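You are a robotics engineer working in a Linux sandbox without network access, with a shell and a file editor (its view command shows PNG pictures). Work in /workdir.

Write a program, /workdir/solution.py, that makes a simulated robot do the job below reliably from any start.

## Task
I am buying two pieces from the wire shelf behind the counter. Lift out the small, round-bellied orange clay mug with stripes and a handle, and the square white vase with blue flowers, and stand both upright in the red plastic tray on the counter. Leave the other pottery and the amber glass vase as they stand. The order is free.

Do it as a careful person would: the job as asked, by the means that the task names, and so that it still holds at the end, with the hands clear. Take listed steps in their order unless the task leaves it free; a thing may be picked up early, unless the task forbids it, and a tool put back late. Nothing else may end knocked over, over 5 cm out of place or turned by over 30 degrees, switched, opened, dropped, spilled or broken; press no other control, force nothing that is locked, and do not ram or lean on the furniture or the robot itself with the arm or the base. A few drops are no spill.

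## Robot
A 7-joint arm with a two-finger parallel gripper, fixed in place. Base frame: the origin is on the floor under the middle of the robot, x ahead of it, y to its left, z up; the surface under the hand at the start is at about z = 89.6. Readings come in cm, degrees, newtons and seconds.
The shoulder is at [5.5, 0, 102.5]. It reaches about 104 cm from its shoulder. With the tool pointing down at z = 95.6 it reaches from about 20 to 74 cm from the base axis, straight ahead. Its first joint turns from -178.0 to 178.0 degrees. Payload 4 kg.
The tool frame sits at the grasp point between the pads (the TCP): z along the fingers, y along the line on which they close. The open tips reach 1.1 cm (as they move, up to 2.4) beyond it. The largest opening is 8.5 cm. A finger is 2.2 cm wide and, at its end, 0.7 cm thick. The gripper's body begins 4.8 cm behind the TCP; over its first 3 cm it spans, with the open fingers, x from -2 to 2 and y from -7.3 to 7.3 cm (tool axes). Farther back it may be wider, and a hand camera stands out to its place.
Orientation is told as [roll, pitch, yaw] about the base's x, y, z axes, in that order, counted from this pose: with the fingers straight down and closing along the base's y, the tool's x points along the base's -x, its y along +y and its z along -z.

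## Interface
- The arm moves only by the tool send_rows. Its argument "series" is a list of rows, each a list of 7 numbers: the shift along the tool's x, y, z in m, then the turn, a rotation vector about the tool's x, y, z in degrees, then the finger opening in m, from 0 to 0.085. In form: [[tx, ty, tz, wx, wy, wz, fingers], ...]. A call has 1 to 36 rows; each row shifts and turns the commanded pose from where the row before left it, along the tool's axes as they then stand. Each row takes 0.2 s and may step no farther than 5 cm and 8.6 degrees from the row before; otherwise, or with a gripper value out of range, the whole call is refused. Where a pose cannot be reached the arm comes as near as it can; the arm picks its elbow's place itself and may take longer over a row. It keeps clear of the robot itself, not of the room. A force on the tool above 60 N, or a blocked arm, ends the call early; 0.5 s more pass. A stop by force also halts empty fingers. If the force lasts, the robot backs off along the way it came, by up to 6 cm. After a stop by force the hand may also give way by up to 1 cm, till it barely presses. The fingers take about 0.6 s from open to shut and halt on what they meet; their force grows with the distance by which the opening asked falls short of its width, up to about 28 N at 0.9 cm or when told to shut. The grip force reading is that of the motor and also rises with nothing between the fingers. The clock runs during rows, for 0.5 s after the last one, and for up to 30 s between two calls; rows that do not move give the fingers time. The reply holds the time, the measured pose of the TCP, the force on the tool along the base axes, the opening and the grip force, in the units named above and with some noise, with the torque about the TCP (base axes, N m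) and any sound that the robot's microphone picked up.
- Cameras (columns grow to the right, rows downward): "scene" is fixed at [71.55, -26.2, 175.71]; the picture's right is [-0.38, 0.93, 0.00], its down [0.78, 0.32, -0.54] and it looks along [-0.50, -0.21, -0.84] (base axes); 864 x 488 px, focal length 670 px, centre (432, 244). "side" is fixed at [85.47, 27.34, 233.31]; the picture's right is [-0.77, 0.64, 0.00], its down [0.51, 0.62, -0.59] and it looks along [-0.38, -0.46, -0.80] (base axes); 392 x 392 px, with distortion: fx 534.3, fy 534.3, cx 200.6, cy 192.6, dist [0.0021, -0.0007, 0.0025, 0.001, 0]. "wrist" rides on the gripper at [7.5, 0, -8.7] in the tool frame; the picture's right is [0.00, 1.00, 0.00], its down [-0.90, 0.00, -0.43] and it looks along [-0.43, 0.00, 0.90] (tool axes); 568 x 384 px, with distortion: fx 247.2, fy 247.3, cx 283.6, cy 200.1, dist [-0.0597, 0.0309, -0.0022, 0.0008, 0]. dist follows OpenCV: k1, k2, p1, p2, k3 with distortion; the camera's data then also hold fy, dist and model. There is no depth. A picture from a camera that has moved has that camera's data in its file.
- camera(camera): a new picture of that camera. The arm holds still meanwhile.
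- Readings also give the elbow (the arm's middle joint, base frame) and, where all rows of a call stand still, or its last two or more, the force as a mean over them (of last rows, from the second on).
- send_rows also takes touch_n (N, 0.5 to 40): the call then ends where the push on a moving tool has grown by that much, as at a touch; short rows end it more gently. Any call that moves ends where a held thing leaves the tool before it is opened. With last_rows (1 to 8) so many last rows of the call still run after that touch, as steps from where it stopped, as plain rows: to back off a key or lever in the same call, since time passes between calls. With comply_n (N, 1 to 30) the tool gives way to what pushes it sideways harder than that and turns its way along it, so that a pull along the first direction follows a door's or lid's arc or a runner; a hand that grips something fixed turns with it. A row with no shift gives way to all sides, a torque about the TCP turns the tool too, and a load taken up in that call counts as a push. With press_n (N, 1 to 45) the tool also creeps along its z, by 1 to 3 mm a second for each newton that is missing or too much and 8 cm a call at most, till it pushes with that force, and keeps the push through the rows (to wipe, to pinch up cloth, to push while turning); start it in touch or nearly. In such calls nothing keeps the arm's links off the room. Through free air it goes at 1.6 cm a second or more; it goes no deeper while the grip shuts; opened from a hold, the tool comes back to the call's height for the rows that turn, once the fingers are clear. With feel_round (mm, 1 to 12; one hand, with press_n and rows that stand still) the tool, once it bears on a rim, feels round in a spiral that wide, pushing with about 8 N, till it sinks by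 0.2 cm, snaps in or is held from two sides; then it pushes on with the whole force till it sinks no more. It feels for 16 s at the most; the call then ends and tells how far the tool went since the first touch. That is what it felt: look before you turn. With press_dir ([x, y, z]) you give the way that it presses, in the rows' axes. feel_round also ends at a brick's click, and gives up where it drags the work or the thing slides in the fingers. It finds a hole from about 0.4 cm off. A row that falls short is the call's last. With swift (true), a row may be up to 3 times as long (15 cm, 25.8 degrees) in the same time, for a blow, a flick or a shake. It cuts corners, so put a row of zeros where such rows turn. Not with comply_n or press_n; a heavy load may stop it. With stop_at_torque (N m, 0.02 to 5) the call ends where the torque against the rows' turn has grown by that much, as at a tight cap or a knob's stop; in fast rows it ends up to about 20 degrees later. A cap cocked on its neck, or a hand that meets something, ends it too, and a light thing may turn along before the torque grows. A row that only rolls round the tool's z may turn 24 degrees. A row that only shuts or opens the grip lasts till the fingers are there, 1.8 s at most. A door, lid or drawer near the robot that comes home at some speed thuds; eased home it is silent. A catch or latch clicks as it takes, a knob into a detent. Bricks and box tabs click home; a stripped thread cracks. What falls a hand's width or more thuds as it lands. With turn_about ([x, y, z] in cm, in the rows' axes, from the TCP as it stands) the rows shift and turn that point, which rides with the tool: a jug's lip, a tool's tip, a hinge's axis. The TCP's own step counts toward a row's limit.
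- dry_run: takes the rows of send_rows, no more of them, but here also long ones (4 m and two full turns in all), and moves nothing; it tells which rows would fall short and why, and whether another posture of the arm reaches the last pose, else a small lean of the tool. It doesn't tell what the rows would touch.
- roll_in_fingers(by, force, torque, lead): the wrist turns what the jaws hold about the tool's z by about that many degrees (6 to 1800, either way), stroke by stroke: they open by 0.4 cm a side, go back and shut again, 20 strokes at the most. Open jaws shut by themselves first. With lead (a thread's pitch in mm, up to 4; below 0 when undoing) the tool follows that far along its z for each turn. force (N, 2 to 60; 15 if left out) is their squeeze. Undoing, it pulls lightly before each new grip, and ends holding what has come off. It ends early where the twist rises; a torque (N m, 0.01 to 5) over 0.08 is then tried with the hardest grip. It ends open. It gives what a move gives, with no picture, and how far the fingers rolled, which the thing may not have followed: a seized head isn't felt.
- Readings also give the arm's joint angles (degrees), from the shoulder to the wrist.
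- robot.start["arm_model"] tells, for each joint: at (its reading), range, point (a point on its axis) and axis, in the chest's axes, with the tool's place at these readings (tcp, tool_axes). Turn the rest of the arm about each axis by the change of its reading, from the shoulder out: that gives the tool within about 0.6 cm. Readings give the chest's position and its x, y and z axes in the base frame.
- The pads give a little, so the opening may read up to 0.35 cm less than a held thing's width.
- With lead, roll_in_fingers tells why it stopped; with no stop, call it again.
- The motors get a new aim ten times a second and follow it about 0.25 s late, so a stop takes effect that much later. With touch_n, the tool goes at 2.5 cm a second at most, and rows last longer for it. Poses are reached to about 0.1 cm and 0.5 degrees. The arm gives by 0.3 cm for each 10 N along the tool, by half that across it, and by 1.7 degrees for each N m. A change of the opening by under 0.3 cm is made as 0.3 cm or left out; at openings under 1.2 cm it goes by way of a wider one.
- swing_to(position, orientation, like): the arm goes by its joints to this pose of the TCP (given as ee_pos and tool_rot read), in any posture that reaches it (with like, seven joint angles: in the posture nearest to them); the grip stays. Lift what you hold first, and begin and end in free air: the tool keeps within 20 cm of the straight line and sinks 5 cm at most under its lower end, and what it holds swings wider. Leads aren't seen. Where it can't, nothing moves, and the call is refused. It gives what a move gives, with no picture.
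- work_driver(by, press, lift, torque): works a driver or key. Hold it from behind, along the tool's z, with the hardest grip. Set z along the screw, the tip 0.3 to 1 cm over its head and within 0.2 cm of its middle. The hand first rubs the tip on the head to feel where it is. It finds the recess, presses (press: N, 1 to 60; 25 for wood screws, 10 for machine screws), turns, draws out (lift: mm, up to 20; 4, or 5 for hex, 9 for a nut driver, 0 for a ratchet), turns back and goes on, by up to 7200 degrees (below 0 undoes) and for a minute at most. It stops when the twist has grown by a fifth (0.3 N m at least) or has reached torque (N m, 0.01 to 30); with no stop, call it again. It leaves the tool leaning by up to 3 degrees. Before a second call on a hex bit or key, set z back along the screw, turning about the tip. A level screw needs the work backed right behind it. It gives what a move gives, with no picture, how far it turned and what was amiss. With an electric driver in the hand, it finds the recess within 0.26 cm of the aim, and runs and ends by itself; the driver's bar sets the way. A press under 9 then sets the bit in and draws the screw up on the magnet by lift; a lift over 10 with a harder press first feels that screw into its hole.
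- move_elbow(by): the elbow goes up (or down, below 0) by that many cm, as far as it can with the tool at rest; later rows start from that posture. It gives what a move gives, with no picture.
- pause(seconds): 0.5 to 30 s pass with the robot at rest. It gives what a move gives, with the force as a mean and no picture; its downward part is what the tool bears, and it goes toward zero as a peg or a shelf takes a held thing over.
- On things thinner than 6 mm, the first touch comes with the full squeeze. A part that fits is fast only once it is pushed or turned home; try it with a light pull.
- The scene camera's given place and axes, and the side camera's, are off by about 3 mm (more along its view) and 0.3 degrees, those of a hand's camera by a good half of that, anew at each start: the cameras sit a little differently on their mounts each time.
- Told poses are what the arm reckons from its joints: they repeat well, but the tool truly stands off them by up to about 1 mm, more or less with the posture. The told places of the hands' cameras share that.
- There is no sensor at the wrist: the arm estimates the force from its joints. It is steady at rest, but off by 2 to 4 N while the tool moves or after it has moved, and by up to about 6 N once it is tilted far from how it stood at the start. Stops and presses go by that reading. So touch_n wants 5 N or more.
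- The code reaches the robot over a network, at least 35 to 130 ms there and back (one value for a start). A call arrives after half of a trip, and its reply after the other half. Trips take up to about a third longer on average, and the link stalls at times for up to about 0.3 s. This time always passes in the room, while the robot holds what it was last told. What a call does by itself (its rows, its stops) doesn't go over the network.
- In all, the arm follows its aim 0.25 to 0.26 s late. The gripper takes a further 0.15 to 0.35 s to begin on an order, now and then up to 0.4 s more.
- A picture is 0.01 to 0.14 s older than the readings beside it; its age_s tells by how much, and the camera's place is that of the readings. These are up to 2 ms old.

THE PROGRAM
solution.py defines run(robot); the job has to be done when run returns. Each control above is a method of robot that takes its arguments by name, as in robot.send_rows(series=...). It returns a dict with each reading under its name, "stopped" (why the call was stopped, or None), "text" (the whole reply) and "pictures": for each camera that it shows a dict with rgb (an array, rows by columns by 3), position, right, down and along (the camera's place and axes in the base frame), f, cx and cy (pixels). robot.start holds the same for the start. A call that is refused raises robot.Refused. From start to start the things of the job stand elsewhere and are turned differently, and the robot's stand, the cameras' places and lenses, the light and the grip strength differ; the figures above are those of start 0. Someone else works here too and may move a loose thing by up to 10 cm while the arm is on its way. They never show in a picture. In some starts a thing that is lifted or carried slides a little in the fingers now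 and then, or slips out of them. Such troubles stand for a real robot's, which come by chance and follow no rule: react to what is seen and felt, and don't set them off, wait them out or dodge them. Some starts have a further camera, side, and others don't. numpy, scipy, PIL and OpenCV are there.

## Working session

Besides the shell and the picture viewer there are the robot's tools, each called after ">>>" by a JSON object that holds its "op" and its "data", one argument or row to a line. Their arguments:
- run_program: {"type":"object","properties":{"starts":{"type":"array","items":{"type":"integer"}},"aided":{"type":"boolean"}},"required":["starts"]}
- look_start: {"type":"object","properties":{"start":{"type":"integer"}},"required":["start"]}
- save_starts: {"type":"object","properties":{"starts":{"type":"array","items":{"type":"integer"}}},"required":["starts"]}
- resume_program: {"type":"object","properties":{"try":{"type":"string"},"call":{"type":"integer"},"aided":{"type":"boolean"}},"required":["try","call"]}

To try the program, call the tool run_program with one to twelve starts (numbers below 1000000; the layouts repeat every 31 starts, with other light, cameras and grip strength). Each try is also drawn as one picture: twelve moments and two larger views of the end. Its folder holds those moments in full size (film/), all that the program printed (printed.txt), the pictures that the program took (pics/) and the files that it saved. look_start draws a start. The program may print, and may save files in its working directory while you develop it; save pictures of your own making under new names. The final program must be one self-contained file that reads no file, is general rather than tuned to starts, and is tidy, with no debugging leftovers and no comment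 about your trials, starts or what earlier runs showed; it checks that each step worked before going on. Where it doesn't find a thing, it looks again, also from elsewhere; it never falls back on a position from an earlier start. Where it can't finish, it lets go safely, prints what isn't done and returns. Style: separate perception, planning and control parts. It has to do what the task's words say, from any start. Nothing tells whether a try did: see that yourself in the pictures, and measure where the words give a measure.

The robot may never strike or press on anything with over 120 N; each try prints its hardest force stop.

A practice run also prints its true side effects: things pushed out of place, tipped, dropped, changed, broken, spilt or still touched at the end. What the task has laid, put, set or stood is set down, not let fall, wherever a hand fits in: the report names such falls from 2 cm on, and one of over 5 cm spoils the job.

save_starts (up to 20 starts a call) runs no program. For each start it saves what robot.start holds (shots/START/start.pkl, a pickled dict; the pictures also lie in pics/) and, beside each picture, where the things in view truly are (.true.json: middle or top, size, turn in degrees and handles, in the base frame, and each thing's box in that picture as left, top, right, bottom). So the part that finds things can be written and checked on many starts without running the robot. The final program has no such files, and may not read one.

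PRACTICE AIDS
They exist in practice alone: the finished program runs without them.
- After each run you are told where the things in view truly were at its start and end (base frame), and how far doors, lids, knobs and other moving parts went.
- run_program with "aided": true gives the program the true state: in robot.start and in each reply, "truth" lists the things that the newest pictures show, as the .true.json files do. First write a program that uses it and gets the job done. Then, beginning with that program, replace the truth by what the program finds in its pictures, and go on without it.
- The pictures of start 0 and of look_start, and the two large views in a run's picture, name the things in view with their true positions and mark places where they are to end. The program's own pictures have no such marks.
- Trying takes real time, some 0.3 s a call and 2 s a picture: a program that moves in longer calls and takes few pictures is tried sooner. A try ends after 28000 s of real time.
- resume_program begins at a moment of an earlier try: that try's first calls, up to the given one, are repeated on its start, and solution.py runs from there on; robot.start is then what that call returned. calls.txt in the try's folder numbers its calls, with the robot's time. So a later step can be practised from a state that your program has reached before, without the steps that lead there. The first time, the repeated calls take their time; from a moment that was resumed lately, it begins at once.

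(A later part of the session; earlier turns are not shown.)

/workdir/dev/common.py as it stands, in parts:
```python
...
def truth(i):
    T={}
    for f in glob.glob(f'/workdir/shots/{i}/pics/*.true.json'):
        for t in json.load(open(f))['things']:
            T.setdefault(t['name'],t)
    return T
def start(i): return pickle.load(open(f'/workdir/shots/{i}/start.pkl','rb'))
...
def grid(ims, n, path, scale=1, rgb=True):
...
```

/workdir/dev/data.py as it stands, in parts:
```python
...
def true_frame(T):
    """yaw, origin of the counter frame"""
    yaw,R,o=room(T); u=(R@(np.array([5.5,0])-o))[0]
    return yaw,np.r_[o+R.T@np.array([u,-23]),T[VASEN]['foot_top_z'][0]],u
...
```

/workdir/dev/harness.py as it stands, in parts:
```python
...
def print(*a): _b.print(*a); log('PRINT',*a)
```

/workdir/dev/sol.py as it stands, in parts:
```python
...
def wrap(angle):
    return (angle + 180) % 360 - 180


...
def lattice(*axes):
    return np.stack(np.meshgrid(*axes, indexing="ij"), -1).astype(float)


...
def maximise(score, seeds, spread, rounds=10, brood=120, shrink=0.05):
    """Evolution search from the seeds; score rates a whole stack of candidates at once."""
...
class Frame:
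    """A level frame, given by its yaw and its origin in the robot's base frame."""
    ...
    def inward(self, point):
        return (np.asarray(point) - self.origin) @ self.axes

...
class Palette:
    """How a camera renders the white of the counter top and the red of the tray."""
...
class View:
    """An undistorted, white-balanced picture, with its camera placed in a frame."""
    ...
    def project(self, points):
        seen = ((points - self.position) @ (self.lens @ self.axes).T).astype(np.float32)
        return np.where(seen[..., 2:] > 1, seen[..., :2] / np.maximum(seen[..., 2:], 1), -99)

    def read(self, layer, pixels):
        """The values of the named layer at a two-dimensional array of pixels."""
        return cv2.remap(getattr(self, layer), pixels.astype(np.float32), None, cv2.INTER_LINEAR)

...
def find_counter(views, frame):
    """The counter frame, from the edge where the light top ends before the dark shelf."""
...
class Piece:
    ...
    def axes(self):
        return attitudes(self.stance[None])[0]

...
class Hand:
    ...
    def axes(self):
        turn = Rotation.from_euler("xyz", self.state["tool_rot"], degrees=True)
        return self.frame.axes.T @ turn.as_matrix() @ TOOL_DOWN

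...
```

>>> {"op": "run_program", "data": {
  "starts": [62,63,65,69,70,71,72,73,74,76,77,78],
  "aided": true
}}

```text
start 62: the program ran to its end; ended at 252 s after 144 calls; force stops 0; side effects: none; picture: runs/023_start62/film.png
truly, at the start (base frame, cm): striped clay mug middle [51.0, -58.7, 93.8], turned -8.0 degrees; red tray top [23.4, -42.0, 90.0], turned 178.0 degrees; square flowered vase middle [29.3, -80.8, 97.8], turned -167.0 degrees; plastic serving tray middle [23.4, -42.0, 91.4], turned 178.0 degrees; amber glass vase middle [49.4, -46.0, 98.2], turned 177.0 degrees
truly, at the end (base frame, cm): striped clay mug middle [16.0, -42.5, 94.2], turned -23.0 degrees; red tray top [23.4, -42.0, 90.0], turned 178.0 degrees; square flowered vase middle [31.9, -42.6, 98.2], turned -132.0 degrees; plastic serving tray middle [23.4, -42.0, 91.4], turned 178.0 degrees; sugar bowl lid middle [17.3, -71.9, 98.9], turned 177.0 degrees
truly, parts that move: shopping basket left handle turns from 90 (shut) to -12 (open) degrees: 90 at the start, 90 to 90 on the way, 90 at the end
The striped mug stands in the tray.
The flowered vase stands in the tray.

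start 63: the program ran to its end; ended at 301 s after 169 calls; force stops 0; side effects: none; picture: runs/023_start63/film.png
truly, at the start (base frame, cm): striped clay mug middle [21.8, 56.5, 94.4], turned 127.0 degrees; red tray top [21.0, 17.7, 90.6], turned 162.0 degrees; square flowered vase middle [45.3, 67.0, 98.6], turned -24.0 degrees; amber glass vase middle [8.5, 50.8, 99.0], turned -40.0 degrees; plastic serving tray middle [21.0, 17.7, 91.9], turned 162.0 degrees; sugar bowl lid middle [49.7, 52.8, 99.6], turned -40.0 degrees; sugar bowl middle [49.7, 52.8, 94.4], turned -40.0 degrees; small apple canister lid middle [24.1, 56.4, 74.0], turned -40.0 degrees
truly, at the end (base frame, cm): striped clay mug middle [13.6, 20.3, 94.8], turned 155.0 degrees; red tray top [21.0, 17.7, 90.6], turned 162.0 degrees; square flowered vase middle [27.4, 15.9, 99.0], turned -22.0 degrees; plastic serving tray middle [21.0, 17.7, 91.9], turned 162.0 degrees; amber glass vase middle [8.5, 50.8, 99.0], turned -40.0 degrees; sugar bowl lid middle [49.7, 52.8, 99.6], turned -40.0 degrees; sugar bowl middle [49.7, 52.8, 94.4], turned -40.0 degrees
The striped mug: it is no longer where it was. Looking again.
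The striped mug stands in the tray.
The flowered vase stands in the tray.

start 65: the program ran to its end; ended at 253 s after 142 calls; force stops 0; side effects: none; picture: runs/023_start65/film.png
truly, at the start (base frame, cm): striped clay mug middle [34.2, 54.0, 94.1], turned -51.0 degrees; red tray top [31.1, 12.1, 90.3], turned 165.0 degrees; square flowered vase middle [44.2, 39.1, 98.1], turned 72.0 degrees; plastic serving tray middle [31.1, 12.1, 91.5], turned 165.0 degrees; amber glass vase middle [21.4, 47.6, 98.5], turned -51.0 degrees; sugar bowl lid middle [62.2, 41.3, 99.7], turned -51.0 degrees
truly, at the end (base frame, cm): striped clay mug middle [25.3, 13.4, 94.5], turned -38.0 degrees; red tray top [31.1, 12.1, 90.3], turned 165.0 degrees; square flowered vase middle [37.5, 10.4, 98.5], turned 113.0 degrees; plastic serving tray middle [31.1, 12.1, 91.5], turned 165.0 degrees; amber glass vase middle [21.4, 47.6, 98.5], turned -51.0 degrees; sugar bowl lid middle [62.2, 41.3, 99.7], turned -51.0 degrees; sugar bowl middle [62.2, 41.3, 94.3], turned -51.0 degrees
The striped mug stands in the tray.
The flowered vase stands in the tray.

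start 69: the program ran to its end; ended at 248 s after 150 calls; force stops 0; side effects: none; picture: runs/023_start69/film.png
truly, at the start (base frame, cm): striped clay mug middle [30.4, 59.8, 93.9], turned -59.0 degrees; red tray top [22.7, 25.0, 90.0], turned -121.0 degrees; square flowered vase middle [72.4, 48.1, 98.1], turned -54.0 degrees; plastic serving tray middle [22.7, 25.0, 91.4], turned -121.0 degrees; amber glass vase middle [15.6, 53.0, 98.6], turned -50.0 degrees; sugar bowl lid middle [56.5, 47.4, 99.2], turned -50.0 degrees
truly, at the end (base frame, cm): striped clay mug middle [19.5, 17.5, 94.2], turned -29.0 degrees; red tray top [22.7, 25.0, 90.0], turned -121.0 degrees; square flowered vase middle [26.6, 30.8, 98.5], turned 8.0 degrees; plastic serving tray middle [22.7, 25.0, 91.4], turned -121.0 degrees; sugar bowl lid middle [56.5, 47.4, 99.2], turned -50.0 degrees; amber glass vase middle [15.6, 53.0, 98.6], turned -50.0 degrees; sugar bowl middle [56.5, 47.4, 93.9], turned -50.0 degrees
The striped mug stands in the tray.
The flowered vase stands in the tray.

start 70: the program ran to its end; ended at 275 s after 145 calls; force stops 0; side effects: none; picture: runs/023_start70/film.png
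truly, at the start (base frame, cm): striped clay mug middle [34.4, 42.0, 93.4], turned 54.0 degrees; red tray top [30.9, 8.4, 89.6], turned 57.0 degrees; square flowered vase middle [44.3, 64.3, 97.6], turned -25.0 degrees; plastic serving tray middle [30.9, 8.4, 91.0], turned 57.0 degrees; sugar bowl lid middle [48.4, 50.0, 99.0], turned -41.0 degrees; sugar bowl middle [48.4, 50.0, 93.6], turned -41.0 degrees; amber glass vase middle [7.1, 49.1, 98.0], turned -41.0 degrees; stacked side plate middle [74.5, 14.9, 91.7], turned -41.0 degrees; stacked side plate middle [74.5, 14.9, 91.0], turned -41.0 degrees; stacked side plate middle [74.5, 14.9, 90.3], turned -41.0 degrees; stacked dinner plate middle [59.7, 32.4, 148.5], turned -41.0 degrees
truly, at the end (base frame, cm): striped clay mug middle [26.6, 3.1, 93.8], turned 122.0 degrees; red tray top [30.9, 8.4, 89.6], turned 57.0 degrees; square flowered vase middle [34.8, 14.3, 97.9], turned -32.0 degrees; plastic serving tray middle [30.9, 8.4, 91.0], turned 57.0 degrees; sugar bowl lid middle [48.4, 50.0, 99.0], turned -41.0 degrees; amber glass vase middle [7.1, 49.1, 98.0], turned -41.0 degrees; sugar bowl middle [48.4, 50.0, 93.6], turned -41.0 degrees; stacked dinner plate middle [59.7, 32.4, 148.5], turned -41.0 degrees; stacked dinner plate middle [59.7, 32.4, 149.2], turned -41.0 degrees
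The striped mug stands in the tray.
The flowered vase stands in the tray.

start 71: the program ran to its end; ended at 423 s after 239 calls; force stops 0; side effects: none; picture: runs/023_start71/film.png
truly, at the start (base frame, cm): striped clay mug middle [24.4, 61.9, 95.0], turned -49.0 degrees; red tray top [37.2, 15.1, 91.2], turned 124.0 degrees; square flowered vase middle [53.8, 66.6, 99.2], turned -38.0 degrees; amber glass vase middle [11.0, 52.6, 99.7], turned -40.0 degrees; plastic serving tray middle [37.2, 15.1, 92.4], turned 124.0 degrees
truly, at the end (base frame, cm): striped clay mug middle [34.5, 20.2, 95.4], turned -38.0 degrees; red tray top [37.2, 15.1, 91.2], turned 124.0 degrees; square flowered vase middle [41.0, 9.9, 99.6], turned -1.0 degrees; plastic serving tray middle [37.2, 15.1, 92.4], turned 124.0 degrees; amber glass vase middle [11.0, 52.6, 99.7], turned -40.0 degrees; sugar bowl lid middle [52.3, 54.1, 100.6], turned -40.0 degrees; sugar bowl middle [52.3, 54.1, 95.2], turned -40.0 degrees
The striped mug: it slipped out of the fingers. Looking again.
The flowered vase: it slipped out of the fingers. Looking again.
The striped mug stands in the tray.
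The flowered vase stands in the tray.

start 72: the program ran to its end; ended at 240 s after 146 calls; force stops 0; side effects: none; picture: runs/023_start72/film.png
truly, at the start (base frame, cm): striped clay mug middle [19.8, 62.6, 93.7], turned -50.0 degrees; red tray top [12.4, 26.4, 89.9], turned 134.0 degrees; square flowered vase middle [43.5, 68.8, 98.1], turned -25.0 degrees; sugar bowl lid middle [47.5, 54.4, 98.9], turned -41.0 degrees; plastic serving tray middle [12.4, 26.4, 91.4], turned 134.0 degrees; sugar bowl middle [47.5, 54.4, 93.7], turned -41.0 degrees; stacked side plate middle [73.5, 19.3, 91.8], turned -41.0 degrees; stacked side plate middle [73.5, 19.3, 91.2], turned -41.0 degrees; stacked dinner plate middle [58.8, 36.7, 148.8], turned -41.0 degrees; stacked side plate middle [73.5, 19.3, 90.5], turned -41.0 degrees; stacked dinner plate middle [58.8, 36.7, 149.5], turned -41.0 degrees; stacked dinner plate middle [58.8, 36.7, 150.3], turned -41.0 degrees; stacked dinner plate middle [58.8, 36.7, 151.0], turned -41.0 degrees
truly, at the end (base frame, cm): striped clay mug middle [18.3, 20.1, 94.2], turned -24.0 degrees; red tray top [12.4, 26.4, 89.9], turned 134.0 degrees; square flowered vase middle [6.2, 32.4, 98.6], turned 31.0 degrees; plastic serving tray middle [12.4, 26.4, 91.4], turned 134.0 degrees; sugar bowl lid middle [47.5, 54.4, 98.9], turned -41.0 degrees; amber glass vase middle [6.3, 53.6, 98.6], turned -41.0 degrees; stacked dinner plate middle [58.8, 36.7, 148.8], turned -41.0 degrees; sugar bowl middle [47.5, 54.4, 93.7], turned -41.0 degrees; stacked dinner plate middle [58.8, 36.7, 149.5], turned -41.0 degrees; stacked dinner plate middle [58.8, 36.7, 150.3], turned -41.0 degrees
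The striped mug stands in the tray.
The flowered vase stands in the tray.

start 73: the program ran to its end; ended at 288 s after 166 calls; force stops 0; side effects: none; picture: runs/023_start73/film.png
truly, at the start (base frame, cm): striped clay mug middle [26.5, 54.9, 93.9], turned -52.0 degrees; red tray top [39.2, -3.2, 90.0], turned -58.0 degrees; square flowered vase middle [39.2, 39.7, 98.1], turned 63.0 degrees; plastic serving tray middle [39.2, -3.2, 91.3], turned -58.0 degrees; sugar bowl lid middle [53.9, 45.6, 99.0], turned -43.0 degrees; sugar bowl middle [53.9, 45.6, 93.8], turned -43.0 degrees; stacked side plate middle [78.5, 9.5, 91.9], turned -43.0 degrees; stacked side plate middle [78.5, 9.5, 91.3], turned -43.0 degrees; stacked side plate middle [78.5, 9.5, 90.6], turned -43.0 degrees; stacked dinner plate middle [64.4, 27.6, 148.9], turned -43.0 degrees; stacked dinner plate middle [64.4, 27.6, 149.6], turned -43.0 degrees; stacked dinner plate middle [64.4, 27.6, 150.4], turned -43.0 degrees; amber glass vase middle [12.6, 46.4, 98.6], turned -43.0 degrees
truly, at the end (base frame, cm): striped clay mug middle [36.0, 1.8, 94.2], turned -76.0 degrees; red tray top [39.2, -3.2, 90.0], turned -58.0 degrees; square flowered vase middle [42.6, -8.7, 98.5], turned 105.0 degrees; amber glass vase middle [12.6, 46.4, 98.6], turned -43.0 degrees; sugar bowl lid middle [53.9, 45.6, 99.0], turned -43.0 degrees; plastic serving tray middle [39.2, -3.2, 91.3], turned -58.0 degrees; sugar bowl middle [53.9, 45.6, 93.8], turned -43.0 degrees
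The striped mug: it is no longer where it was. Looking again.
The striped mug stands in the tray.
The flowered vase stands in the tray.

start 74: the program ran to its end; ended at 308 s after 169 calls; force stops 0; side effects: none; picture: runs/023_start74/film.png
truly, at the start (base frame, cm): striped clay mug middle [27.5, 63.4, 93.5], turned -55.0 degrees; red tray top [29.6, 26.3, 89.7], turned -16.0 degrees; square flowered vase middle [51.5, 67.7, 97.9], turned -30.0 degrees; plastic serving tray middle [29.6, 26.3, 91.1], turned -16.0 degrees; stacked side plate middle [77.7, 16.1, 91.6], turned -46.0 degrees; stacked side plate middle [77.7, 16.1, 90.9], turned -46.0 degrees; stacked side plate middle [77.7, 16.1, 90.3], turned -46.0 degrees; sugar bowl lid middle [54.4, 53.1, 98.8], turned -46.0 degrees; sugar bowl middle [54.4, 53.1, 93.5], turned -46.0 degrees
truly, at the end (base frame, cm): striped clay mug middle [20.9, 28.8, 93.9], turned -30.0 degrees; red tray top [29.6, 26.3, 89.7], turned -16.0 degrees; square flowered vase middle [35.1, 25.1, 98.3], turned -8.0 degrees; plastic serving tray middle [29.6, 26.3, 91.1], turned -16.0 degrees; sugar bowl lid middle [54.4, 53.1, 98.8], turned -46.0 degrees; amber glass vase middle [13.3, 55.5, 98.3], turned -46.0 degrees; sugar bowl middle [54.4, 53.1, 93.5], turned -46.0 degrees
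The striped mug: it is no longer where it was. Looking again.
The striped mug stands in the tray.
The flowered vase stands in the tray.

start 76: the program ran to its end; ended at 237 s after 144 calls; force stops 0; side effects: none; picture: runs/023_start76/film.png
truly, at the start (base frame, cm): striped clay mug middle [16.1, 60.9, 94.7], turned -38.0 degrees; red tray top [24.6, 26.5, 90.9], turned 33.0 degrees; square flowered vase middle [46.2, 65.2, 99.2], turned -24.0 degrees; plastic serving tray middle [24.6, 26.5, 92.2], turned 33.0 degrees; sugar bowl lid middle [50.7, 50.9, 100.2], turned -40.0 degrees; sugar bowl middle [50.7, 50.9, 94.9], turned -40.0 degrees
truly, at the end (base frame, cm): striped clay mug middle [18.6, 22.3, 95.1], turned -61.0 degrees; red tray top [24.6, 26.5, 90.9], turned 33.0 degrees; square flowered vase middle [30.3, 30.9, 99.6], turned -2.0 degrees; plastic serving tray middle [24.6, 26.5, 92.2], turned 33.0 degrees; amber glass vase middle [9.5, 48.9, 99.7], turned -40.0 degrees; sugar bowl lid middle [50.7, 50.9, 100.2], turned -40.0 degrees; sugar bowl middle [50.7, 50.9, 94.9], turned -40.0 degrees
The striped mug stands in the tray.
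The flowered vase stands in the tray.

start 77: the program ran to its end; ended at 279 s after 156 calls; force stops 0; side effects: none; picture: runs/023_start77/film.png
truly, at the start (base frame, cm): striped clay mug middle [14.1, 61.3, 93.6], turned -133.0 degrees; red tray top [25.4, 20.2, 89.8], turned -83.0 degrees; square flowered vase middle [44.6, 65.0, 97.8], turned -27.0 degrees; plastic serving tray middle [25.4, 20.2, 91.1], turned -83.0 degrees; stacked side plate middle [73.5, 14.9, 91.8], turned -43.0 degrees; stacked side plate middle [73.5, 14.9, 91.1], turned -43.0 degrees; stacked side plate middle [73.5, 14.9, 90.5], turned -43.0 degrees; sugar bowl lid middle [48.3, 50.6, 98.9], turned -43.0 degrees; sugar bowl middle [48.3, 50.6, 93.7], turned -43.0 degrees
truly, at the end (base frame, cm): striped clay mug middle [26.0, 13.3, 94.0], turned -81.0 degrees; red tray top [25.4, 20.2, 89.8], turned -83.0 degrees; square flowered vase middle [24.4, 27.2, 98.2], turned -4.0 degrees; plastic serving tray middle [25.4, 20.2, 91.1], turned -83.0 degrees; sugar bowl lid middle [48.3, 50.6, 98.9], turned -43.0 degrees; amber glass vase middle [7.0, 50.7, 98.3], turned -43.0 degrees; sugar bowl middle [48.3, 50.6, 93.7], turned -43.0 degrees
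The striped mug: it is no longer where it was. Looking again.
The striped mug stands in the tray.
The flowered vase stands in the tray.

start 78: the program ran to its end; ended at 4 s after 2 calls; force stops 0; side effects: none; picture: runs/023_start78/film.png
truly, at the start (base frame, cm): striped clay mug middle [19.7, 57.6, 93.4], turned -125.0 degrees; red tray top [30.5, 23.2, 89.6], turned -46.0 degrees; square flowered vase middle [46.7, 64.0, 97.7], turned -27.0 degrees; amber glass vase middle [8.9, 50.3, 98.2], turned -43.0 degrees; plastic serving tray middle [30.5, 23.2, 90.9], turned -46.0 degrees
truly, at the end (base frame, cm): striped clay mug middle [19.7, 57.6, 93.4], turned -125.0 degrees; red tray top [30.5, 23.2, 89.6], turned -46.0 degrees; square flowered vase middle [46.7, 64.0, 97.7], turned -27.0 degrees; amber glass vase middle [8.9, 50.3, 98.2], turned -43.0 degrees
Stopping: no viewpoint can be reached.
Not done: the striped mug is not seen standing in the tray.
Not done: the flowered vase is not seen standing in the tray.
```

```bash
cd /workdir && cat runs/023_start78/log.txt | cut -c1-250; python dev/ev.py 023 | cut -c1-200; ls runs/023_start78 runs/023_start78/pics; ls shots | tr '\n' ' '
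```

```text
1 find_bearings/move/<genexpr>/_call t 2.2 [23.9,-18.6,30.0,134.9,0.0] F [0.4,-1.0,-0.6] w 8.53 0.0 q [78,11,-24,68,4,102,79]   mug[50.8,-17.2,3.8] y-170 t0 vase[74.4,-31.8,8.1] y-72 t0
2 find_bearings/move/<genexpr>/_call t 3.8 [20.0,-14.0,28.0,134.9,-0.1] F [1.5,1.4,-0.4] w 8.53 0.0 q [82,14,-31,69,7,99,68]   mug[50.8,-17.2,3.8] y-170 t0 vase[74.4,-31.8,8.1] y-72 t0
PRINT Stopping: no viewpoint can be reached.
PRINT Not done: the striped mug is not seen standing in the tray.
PRINT Not done: the flowered vase is not seen standing in the tray.
023_start62 v.28 m.51 v1.21 
   grip [-48.27,8.34,7.75,200.0,60.0] 0.69 .61 .53 .52 m.47 
   grip [-28.4,31.09,16.42,130.0,45.0] 0.75 .74 .76 .68 v1.18
023_start63 v.34 m.61 v1.23 
   grip [-23.04,8.57,7.55,95.0,5.0] 2.70 .02 <it is no longer whe> m.56 
   grip [-28.23,11.74,7.55,130.0,5.0] 2.70 .52 .55 .44 REFUSED108 m.62 
   grip [-11.7,31.28,16.66,150.0,50.0] 0.85 .66 .68 .63 REFUSED164 v1.02
023_start65 v.30 m.64 v1.13 
   grip [-25.19,9.73,7.71,30.0,-10.0] 1.34 .62 .61 .56 slide [0.06,-0.14,-0.36] 0.37 slide [0.1,-0.15,-0.32] 0.44 m.70 
   grip [-6.49,7.85,16.56,105.0,25.0] 2.70 .76 .72 .63 v.92
023_start69 v.37 m.62 v1.27 
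   grip [-30.81,11.56,7.64,135.0,5.0] 2.70 .52 .52 .45 m.62 
   grip [5.66,35.53,16.78,80.0,45.0] 1.90 .74 .77 .67 v1.04
023_start70 v.33 m.51 v1.38 
   grip [-8.6,7.65,7.63,100.0,10.0] 2.70 .52 .56 .49 m.71 
   grip [-15.31,31.41,16.62,150.0,45.0] 1.10 .70 .70 .66 v.99
023_start71 v.34 m.69 v1.34 
   grip [-26.56,11.62,7.6,140.0,5.0] 2.68 .57 .59 .51 <it slipped out of t> m.68 
   grip [-19.64,11.2,7.66,135.0,15.0] 2.70 .64 .60 .41 slide [-0.36,2.14,0.02] 0.75 slide [-0.37,2.14,0.1] 0.75 m.70 
   grip [-20.06,11.16,7.66,140.0,15.0] 2.70 .64 .61 .44 slide [-0.26,0.56,-0.37] 0.60 slide [-0.24,0.55,-0.49] 0.60 slide [-0.23,0.58,-0.65] 0.59 m.70 
   grip [-6.53,33.5,16.79,95.0,45.0] 1.16 .79 .81 .73 <it slipped out of t> v1.37 
   grip [-6.47,33.34,16.79,95.0,45.0] 1.08 .79 .81 .75 v1.19
023_start72 v.30 m.54 v1.26 
   grip [-30.86,11.51,7.61,175.0,20.0] 2.70 .64 .65 .42 REFUSED91 m.63 
   grip [-16.14,31.05,16.96,140.0,45.0] 1.25 .74 .72 .66 v1.03
023_start73 v.30 m.69 v1.35 
   grip [-23.33,11.64,7.69,140.0,-5.0] 1.88 .06 <it is no longer whe> m.57 
   grip [-13.89,9.79,7.73,155.0,-10.0] 0.97 .58 .59 .53 REFUSED109 m.50 
   grip [-2.88,8.88,17.19,100.0,25.0] 2.70 .78 .77 .66 v1.12
023_start74 v.32 m.61 v1.26 
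   grip [-31.07,11.58,7.65,175.0,20.0] 2.70 .05 <it is no longer whe> m.60 
   grip [-23.84,11.1,7.63,145.0,15.0] 2.70 .61 .56 .43 m.54 
   grip [-16.27,31.05,17.1,130.0,45.0] 1.15 .77 .74 .68 REFUSED164 v1.06
023_start76 v.31 m.52 v1.32 
   grip [-31.3,9.29,7.67,210.0,35.0] 0.72 .68 .68 .52 REFUSED98 m.57 
   grip [-9.65,31.1,17.45,140.0,45.0] 1.01 .74 .72 .64 v1.25
023_start77 v.28 m.43 v1.20 
   grip [-35.25,9.1,7.63,45.0,-15.0] 1.37 .05 <it is no longer whe> m.50 
   grip [-27.21,15.33,7.68,120.0,25.0] 1.40 .63 .65 .52 m.60 
   grip [-14.82,31.24,16.79,150.0,45.0] 0.93 .73 .70 .65 v.95
023_start78 <no viewpoint can be> <the striped mug is > <the flowered vase i>
runs/023_start78:
calls.txt
film
film.png
log.txt
pics
printed.txt
shots.pkl
solution.py

runs/023_start78/pics:
000_scene.json
000_scene.png
000_side.json
000_side.png
000_wrist.json
000_wrist.png
0 1 10 102 103 107 11 12 13 134 14 15 16 165 17 18 19 196 2 227 258 289 3 31 32 33 34 35 36 37 38 39 4 40 41 42 43 44 45 46 47 48 49 5 50 6 62 63 65 68 7 71 72 76 8 9 93 94 96 99 
```

>>> {"op": "save_starts", "data": {
  "starts": [78]
}}

```text
shots/78: start.pkl, pics/000_scene.true.json, pics/000_wrist.true.json, pics/000_side.true.json
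```

View /workdir/runs/023_start78/pics/000_scene.png

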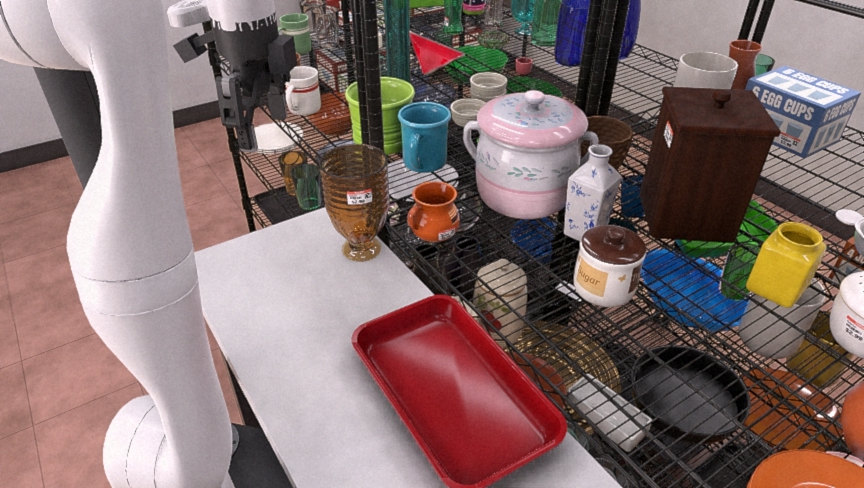

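View /workdir/runs/023_start78/pics/000_wrist.png

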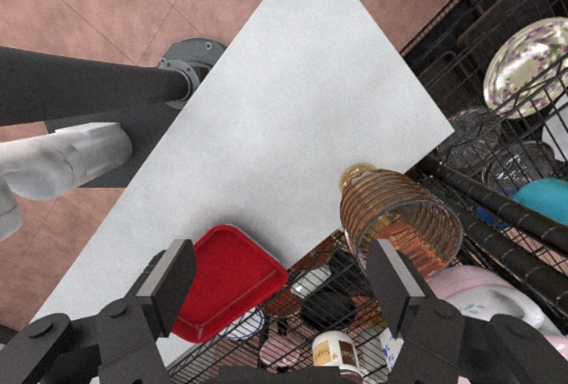

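```bash
cd /workdir/dev && cat common.py; grep -l find_counter *.py
```

```text
import pickle, json, glob, numpy as np, cv2
def truth(i):
    T={}
    for f in glob.glob(f'/workdir/shots/{i}/pics/*.true.json'):
        for t in json.load(open(f))['things']:
            T.setdefault(t['name'],t)
    return T
def start(i): return pickle.load(open(f'/workdir/shots/{i}/start.pkl','rb'))
REF={'sugar bowl':(0,0),'sugar bowl lid':(0,0),'amber glass vase':(-30.4,-27.9),'stacked side plate':(42.7,-9.2),'stacked dinner plate':(20.15,-5.7)}
def room(T):
    for k,p in REF.items():
        if k in T:
            a=np.radians(T[k]['yaw']); R=np.array([[np.cos(a),np.sin(a)],[-np.sin(a),np.cos(a)]])
            return T[k]['yaw'],R,np.array(T[k]['centre'][:2])-R.T@np.array(p)
def grid(ims, n, path, scale=1, rgb=True):
    out=[]
    for i,im in enumerate(ims):
        if im.ndim==2: im=np.dstack([im]*3)
        im=np.ascontiguousarray(im[...,::-1] if rgb else im).astype(np.uint8)
        if scale!=1: im=cv2.resize(im,None,fx=scale,fy=scale,interpolation=cv2.INTER_CUBIC if scale>1 else cv2.INTER_AREA)
        if out and im.shape!=out[0].shape: im=cv2.resize(im,out[0].shape[1::-1])
        cv2.putText(im,str(i),(5,20),0,.6,(0,255,0),2); out.append(im)
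    while len(out)%n: out.append(np.zeros_like(out[0]))
    cv2.imwrite(path,np.vstack([np.hstack(out[k:k+n]) for k in range(0,len(out),n)]))
def proj(p, X):
    X=np.asarray(X,float); d=X-p['position']; z=d@p['along']; zz=np.maximum(z,1e-3); x=d@p['right']/zz; y=d@p['down']/zz
    k1,k2,p1,p2,k3=p.get('dist',np.zeros(5)); r=np.minimum(x*x+y*y,9); g=1+k1*r+k2*r*r+k3*r**3
    return np.stack([p['f']*(x*g+2*p1*x*y+p2*(r+2*x*x))+p['cx'], p.get('fy',p['f'])*(y*g+p1*(r+2*y*y)+2*p2*x*y)+p['cy']],-1)
def samp(p,X,img=None):
    uv=proj(p,X).astype(np.float32); return cv2.remap(p['rgb'] if img is None else img,uv[...,0],uv[...,1],cv2.INTER_CUBIC)
exp3.py
sol.py
t_counter.py
```

>>> {"op": "save_starts", "data": {
  "starts": [310,311,312,313,314,315,316,317,318,319,320,321,322,323,324,325,326,327,328,329]
}}

```text
shots/310: start.pkl, pics/000_scene.true.json, pics/000_wrist.true.json, pics/000_side.true.json
shots/311: start.pkl, pics/000_scene.true.json, pics/000_wrist.true.json, pics/000_side.true.json
shots/312: start.pkl, pics/000_scene.true.json, pics/000_wrist.true.json, pics/000_side.true.json
shots/313: start.pkl, pics/000_scene.true.json, pics/000_wrist.true.json, pics/000_side.true.json
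shots/314: start.pkl, pics/000_scene.true.json, pics/000_wrist.true.json, pics/000_side.true.json
shots/315: start.pkl, pics/000_scene.true.json, pics/000_wrist.true.json, pics/000_side.true.json
shots/316: start.pkl, pics/000_scene.true.json, pics/000_wrist.true.json, pics/000_side.true.json
shots/317: start.pkl, pics/000_scene.true.json, pics/000_wrist.true.json, pics/000_side.true.json
shots/318: start.pkl, pics/000_scene.true.json, pics/000_wrist.true.json, pics/000_side.true.json
shots/319: start.pkl, pics/000_scene.true.json, pics/000_wrist.true.json, pics/000_side.true.json
shots/320: start.pkl, pics/000_scene.true.json, pics/000_wrist.true.json, pics/000_side.true.json
shots/321: start.pkl, pics/000_scene.true.json, pics/000_wrist.true.json, pics/000_side.true.json
shots/322: start.pkl, pics/000_scene.true.json, pics/000_wrist.true.json, pics/000_side.true.json
shots/323: start.pkl, pics/000_scene.true.json, pics/000_wrist.true.json, pics/000_side.true.json
shots/324: start.pkl, pics/000_scene.true.json, pics/000_wrist.true.json, pics/000_side.true.json
shots/325: start.pkl, pics/000_scene.true.json, pics/000_wrist.true.json, pics/000_side.true.json
shots/326: start.pkl, pics/000_scene.true.json, pics/000_wrist.true.json, pics/000_side.true.json
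shots/327: start.pkl, pics/000_scene.true.json, pics/000_wrist.true.json, pics/000_side.true.json
shots/328: start.pkl, pics/000_scene.true.json, pics/000_wrist.true.json, pics/000_side.true.json
shots/329: start.pkl, pics/000_scene.true.json, pics/000_wrist.true.json, pics/000_side.true.json
```

>>> {"op": "save_starts", "data": {
  "starts": [341,342,343,344,345,346,347,348,349,350,351,352,353,354,355,356,357,358,359,360]
}}

```text
shots/341: start.pkl, pics/000_scene.true.json, pics/000_wrist.true.json, pics/000_side.true.json
shots/342: start.pkl, pics/000_scene.true.json, pics/000_wrist.true.json, pics/000_side.true.json
shots/343: start.pkl, pics/000_scene.true.json, pics/000_wrist.true.json, pics/000_side.true.json
shots/344: start.pkl, pics/000_scene.true.json, pics/000_wrist.true.json, pics/000_side.true.json
shots/345: start.pkl, pics/000_scene.true.json, pics/000_wrist.true.json, pics/000_side.true.json
shots/346: start.pkl, pics/000_scene.true.json, pics/000_wrist.true.json, pics/000_side.true.json
shots/347: start.pkl, pics/000_scene.true.json, pics/000_wrist.true.json, pics/000_side.true.json
shots/348: start.pkl, pics/000_scene.true.json, pics/000_wrist.true.json, pics/000_side.true.json
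shots/349: start.pkl, pics/000_scene.true.json, pics/000_wrist.true.json, pics/000_side.true.json
shots/350: start.pkl, pics/000_scene.true.json, pics/000_wrist.true.json, pics/000_side.true.json
shots/351: start.pkl, pics/000_scene.true.json, pics/000_wrist.true.json, pics/000_side.true.json
shots/352: start.pkl, pics/000_scene.true.json, pics/000_wrist.true.json, pics/000_side.true.json
shots/353: start.pkl, pics/000_scene.true.json, pics/000_wrist.true.json, pics/000_side.true.json
shots/354: start.pkl, pics/000_scene.true.json, pics/000_wrist.true.json, pics/000_side.true.json
shots/355: start.pkl, pics/000_scene.true.json, pics/000_wrist.true.json, pics/000_side.true.json
shots/356: start.pkl, pics/000_scene.true.json, pics/000_wrist.true.json, pics/000_side.true.json
shots/357: start.pkl, pics/000_scene.true.json, pics/000_wrist.true.json, pics/000_side.true.json
shots/358: start.pkl, pics/000_scene.true.json, pics/000_wrist.true.json, pics/000_side.true.json
shots/359: start.pkl, pics/000_scene.true.json, pics/000_wrist.true.json, pics/000_side.true.json
shots/360: start.pkl, pics/000_scene.true.json, pics/000_wrist.true.json, pics/000_side.true.json
```

>>> {"op": "save_starts", "data": {
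  "starts": [372,373,374,375,376,377,378,379,380,381,382,383,384,385,386,387,388,389,390,391]
}}

```text
shots/372: start.pkl, pics/000_scene.true.json, pics/000_wrist.true.json, pics/000_side.true.json
shots/373: start.pkl, pics/000_scene.true.json, pics/000_wrist.true.json, pics/000_side.true.json
shots/374: start.pkl, pics/000_scene.true.json, pics/000_wrist.true.json, pics/000_side.true.json
shots/375: start.pkl, pics/000_scene.true.json, pics/000_wrist.true.json, pics/000_side.true.json
shots/376: start.pkl, pics/000_scene.true.json, pics/000_wrist.true.json, pics/000_side.true.json
shots/377: start.pkl, pics/000_scene.true.json, pics/000_wrist.true.json, pics/000_side.true.json
shots/378: start.pkl, pics/000_scene.true.json, pics/000_wrist.true.json, pics/000_side.true.json
shots/379: start.pkl, pics/000_scene.true.json, pics/000_wrist.true.json, pics/000_side.true.json
shots/380: start.pkl, pics/000_scene.true.json, pics/000_wrist.true.json, pics/000_side.true.json
shots/381: start.pkl, pics/000_scene.true.json, pics/000_wrist.true.json, pics/000_side.true.json
shots/382: start.pkl, pics/000_scene.true.json, pics/000_wrist.true.json, pics/000_side.true.json
shots/383: start.pkl, pics/000_scene.true.json, pics/000_wrist.true.json, pics/000_side.true.json
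shots/384: start.pkl, pics/000_scene.true.json, pics/000_wrist.true.json, pics/000_side.true.json
shots/385: start.pkl, pics/000_scene.true.json, pics/000_wrist.true.json, pics/000_side.true.json
shots/386: start.pkl, pics/000_scene.true.json, pics/000_wrist.true.json, pics/000_side.true.json
shots/387: start.pkl, pics/000_scene.true.json, pics/000_wrist.true.json, pics/000_side.true.json
shots/388: start.pkl, pics/000_scene.true.json, pics/000_wrist.true.json, pics/000_side.true.json
shots/389: start.pkl, pics/000_scene.true.json, pics/000_wrist.true.json, pics/000_side.true.json
shots/390: start.pkl, pics/000_scene.true.json, pics/000_wrist.true.json, pics/000_side.true.json
shots/391: start.pkl, pics/000_scene.true.json, pics/000_wrist.true.json, pics/000_side.true.json
```

>>> {"op": "save_starts", "data": {
  "starts": [403,404,405,406,407,408,409,410,411,412,413,414,415,416,417,418,419,420,421,422]
}}

```text
shots/403: start.pkl, pics/000_scene.true.json, pics/000_wrist.true.json, pics/000_side.true.json
shots/404: start.pkl, pics/000_scene.true.json, pics/000_wrist.true.json, pics/000_side.true.json
shots/405: start.pkl, pics/000_scene.true.json, pics/000_wrist.true.json, pics/000_side.true.json
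shots/406: start.pkl, pics/000_scene.true.json, pics/000_wrist.true.json, pics/000_side.true.json
shots/407: start.pkl, pics/000_scene.true.json, pics/000_wrist.true.json, pics/000_side.true.json
shots/408: start.pkl, pics/000_scene.true.json, pics/000_wrist.true.json, pics/000_side.true.json
shots/409: start.pkl, pics/000_scene.true.json, pics/000_wrist.true.json, pics/000_side.true.json
shots/410: start.pkl, pics/000_scene.true.json, pics/000_wrist.true.json, pics/000_side.true.json
shots/411: start.pkl, pics/000_scene.true.json, pics/000_wrist.true.json, pics/000_side.true.json
shots/412: start.pkl, pics/000_scene.true.json, pics/000_wrist.true.json, pics/000_side.true.json
shots/413: start.pkl, pics/000_scene.true.json, pics/000_wrist.true.json, pics/000_side.true.json
shots/414: start.pkl, pics/000_scene.true.json, pics/000_wrist.true.json, pics/000_side.true.json
shots/415: start.pkl, pics/000_scene.true.json, pics/000_wrist.true.json, pics/000_side.true.json
shots/416: start.pkl, pics/000_scene.true.json, pics/000_wrist.true.json, pics/000_side.true.json
shots/417: start.pkl, pics/000_scene.true.json, pics/000_wrist.true.json, pics/000_side.true.json
shots/418: start.pkl, pics/000_scene.true.json, pics/000_wrist.true.json, pics/000_side.true.json
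shots/419: start.pkl, pics/000_scene.true.json, pics/000_wrist.true.json, pics/000_side.true.json
shots/420: start.pkl, pics/000_scene.true.json, pics/000_wrist.true.json, pics/000_side.true.json
shots/421: start.pkl, pics/000_scene.true.json, pics/000_wrist.true.json, pics/000_side.true.json
shots/422: start.pkl, pics/000_scene.true.json, pics/000_wrist.true.json, pics/000_side.true.json
```

```bash
cd /workdir/dev && cat t_counter.py; nproc; df -h /workdir | tail -1
```

```text
from data import *
from sol import *
import os,time
L={}
for i in sorted(map(int,os.listdir('/workdir/shots'))):
    s=start(i); T={**truth(i%31),**truth(i%31+31),**truth(i)}
    f0=Frame(0,[5.5,0,89.6]); t=time.time()
    V=[View(s['pictures']['scene'],f0),View(s['pictures']['wrist'],f0,opening=8.5)]
    try: yaw,o,u=true_frame(T)
    except: print(i,'no truth'); continue
    out=[]
    for vs in (V,):
        f,st=find_counter(vs,f0); out.append('%6.1f %5.1f %.2f'%(wrap(f.yaw-yaw),Frame(yaw,o).inward(f.origin)[1],st))
    print(i,' | '.join(out),'%.1f'%(time.time()-t))
2
/dev/vda        252G   11G   71G  13% /
```

```bash
cd /workdir/dev && cat > t_counter.py <<'EOF'
from data import *
from sol import *
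import os,time,sys
from multiprocessing import Pool
ids=sorted(map(int,os.listdir('/workdir/shots')))
f0=Frame(0,[5.5,0,89.6])
def tf(i):
    T={}
    for j in ids:
        if j%31==i%31: T.update(truth(j))
    yaw,o,u=true_frame(T); return Frame(yaw,o)
TF={k:tf(k) for k in range(20)}
def views(i):
    s=start(i); return [View(s['pictures']['scene'],f0,Palette()),View(s['pictures']['wrist'],f0,Palette(),8.5)]
def one(i):
    V=views(i); F=TF[i%31]; t=time.process_time()
    f,st=find_counter(V,f0); t=time.process_time()-t
    score=globals().get('counter_likeness',edge_contrast)
    true=[F.yaw+90,-F.inward(f0.origin)[1],0]
    lt,s_true=maximise(lambda l:score(V,l,.8,2.5,6),[true],[1,1,0])
    lines=lattice(np.arange(0,360,2),np.arange(25,75),[0]).reshape(-1,3)
    far=lambda l:(np.abs(wrap(l[:,0]-true[0]))>12)|(np.abs(l[:,1]-true[1])>8)
    lines=lines[far(lines)]; lines=lines[np.argsort(-score(V,lines,1.5,4))[:200]]
    lw,s_w=maximise(lambda l:score(V,l,.8,2.5,6)*far(l),lines,[2,1,0],brood=300)
    return i,wrap(f.yaw-F.yaw),F.inward(f.origin)[1],st,s_true,s_w,wrap(lw[0]-true[0]),lw[1],true[1],t
if __name__=='__main__':
    cv2.setNumThreads(1); np.set_printoptions(suppress=True,linewidth=150,precision=3)
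    with Pool(2) as P: R=np.array(P.map(one,ids))
    print(len(R),'id dyaw dy strength true wrong wdir wdist dist t'); print(R[np.argsort(R[:,4]/R[:,5])[:10]])
    print('min',R.min(0)); print('max',R.max(0)); print('med',np.median(R,0))
EOF
OMP_NUM_THREADS=1 OPENBLAS_NUM_THREADS=1 python t_counter.py
```

```text
141 id dyaw dy strength true wrong wdir wdist dist t
[[372.     94.99  -53.404   0.033   0.005   0.033  94.986  60.012  48.184   0.594]
 [341.      3.509  -3.716   0.033   0.01    0.029  -4.806  59.803  48.184   0.588]
 [310.      8.966  -0.523   0.04    0.014   0.039  86.241  63.078  48.184   0.58 ]
 [403.      7.907   0.285   0.036   0.014   0.027  18.278  40.074  48.184   0.607]
 [ 93.      4.646  -3.458   0.082   0.033   0.044  13.432  39.644  48.184   0.651]
 [385.     17.318  -2.902   0.053   0.042   0.053  17.339  41.076  42.121   0.641]
 [ 78.     88.065 -42.073   0.094   0.079   0.094  88.065  47.813  43.687   0.602]
 [326.     89.052 -42.904   0.09    0.083   0.09   89.045  47.381  43.687   0.583]
 [329.     89.504 -49.615   0.112   0.105   0.112  89.51   38.759  49.951   0.595]
 [323.     87.702 -40.421   0.07    0.066   0.069  87.724  42.368  42.121   0.622]]
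min [  0.     -1.64  -53.404   0.033   0.005   0.024 -57.863  28.789  42.121   0.566]
max [422.     94.99    0.737   0.281   0.281   0.122  94.986  63.936  49.951   0.761]
med [319.      0.128  -0.388   0.141   0.141   0.061  12.78   47.115  45.611   0.603]
```

```bash
cd /workdir/dev && cat > t_c2.py <<'EOF'
from t_counter import *
ims=[]
for i in map(int,sys.argv[1:]):
    V=views(i); F=TF[i%31]
    G=lattice(np.arange(30,-60,-.5),np.arange(-80,80,.5),[0])[:,:,0][...,[1,0,2]]
    P=f0.inward(G@F.axes.T+F.origin)
    s=start(i)
    for v in V+([View(s['pictures']['side'],f0,Palette())] if 'side' in s['pictures'] else V[:1]):
        im=(v.read('rgb',v.project(P))*255*v.read('clear',v.project(P))[...,None]).clip(0,255); im[60,::4]=im[124,::4]=(0,255,0); im[::4,160]=(0,255,0); ims.append(im)
grid(ims,6,'v/a.png',.85)
EOF
python t_c2.py 372 341 310 93 385 78 329 323 0 1 2 3
```

```text
(no output)
```

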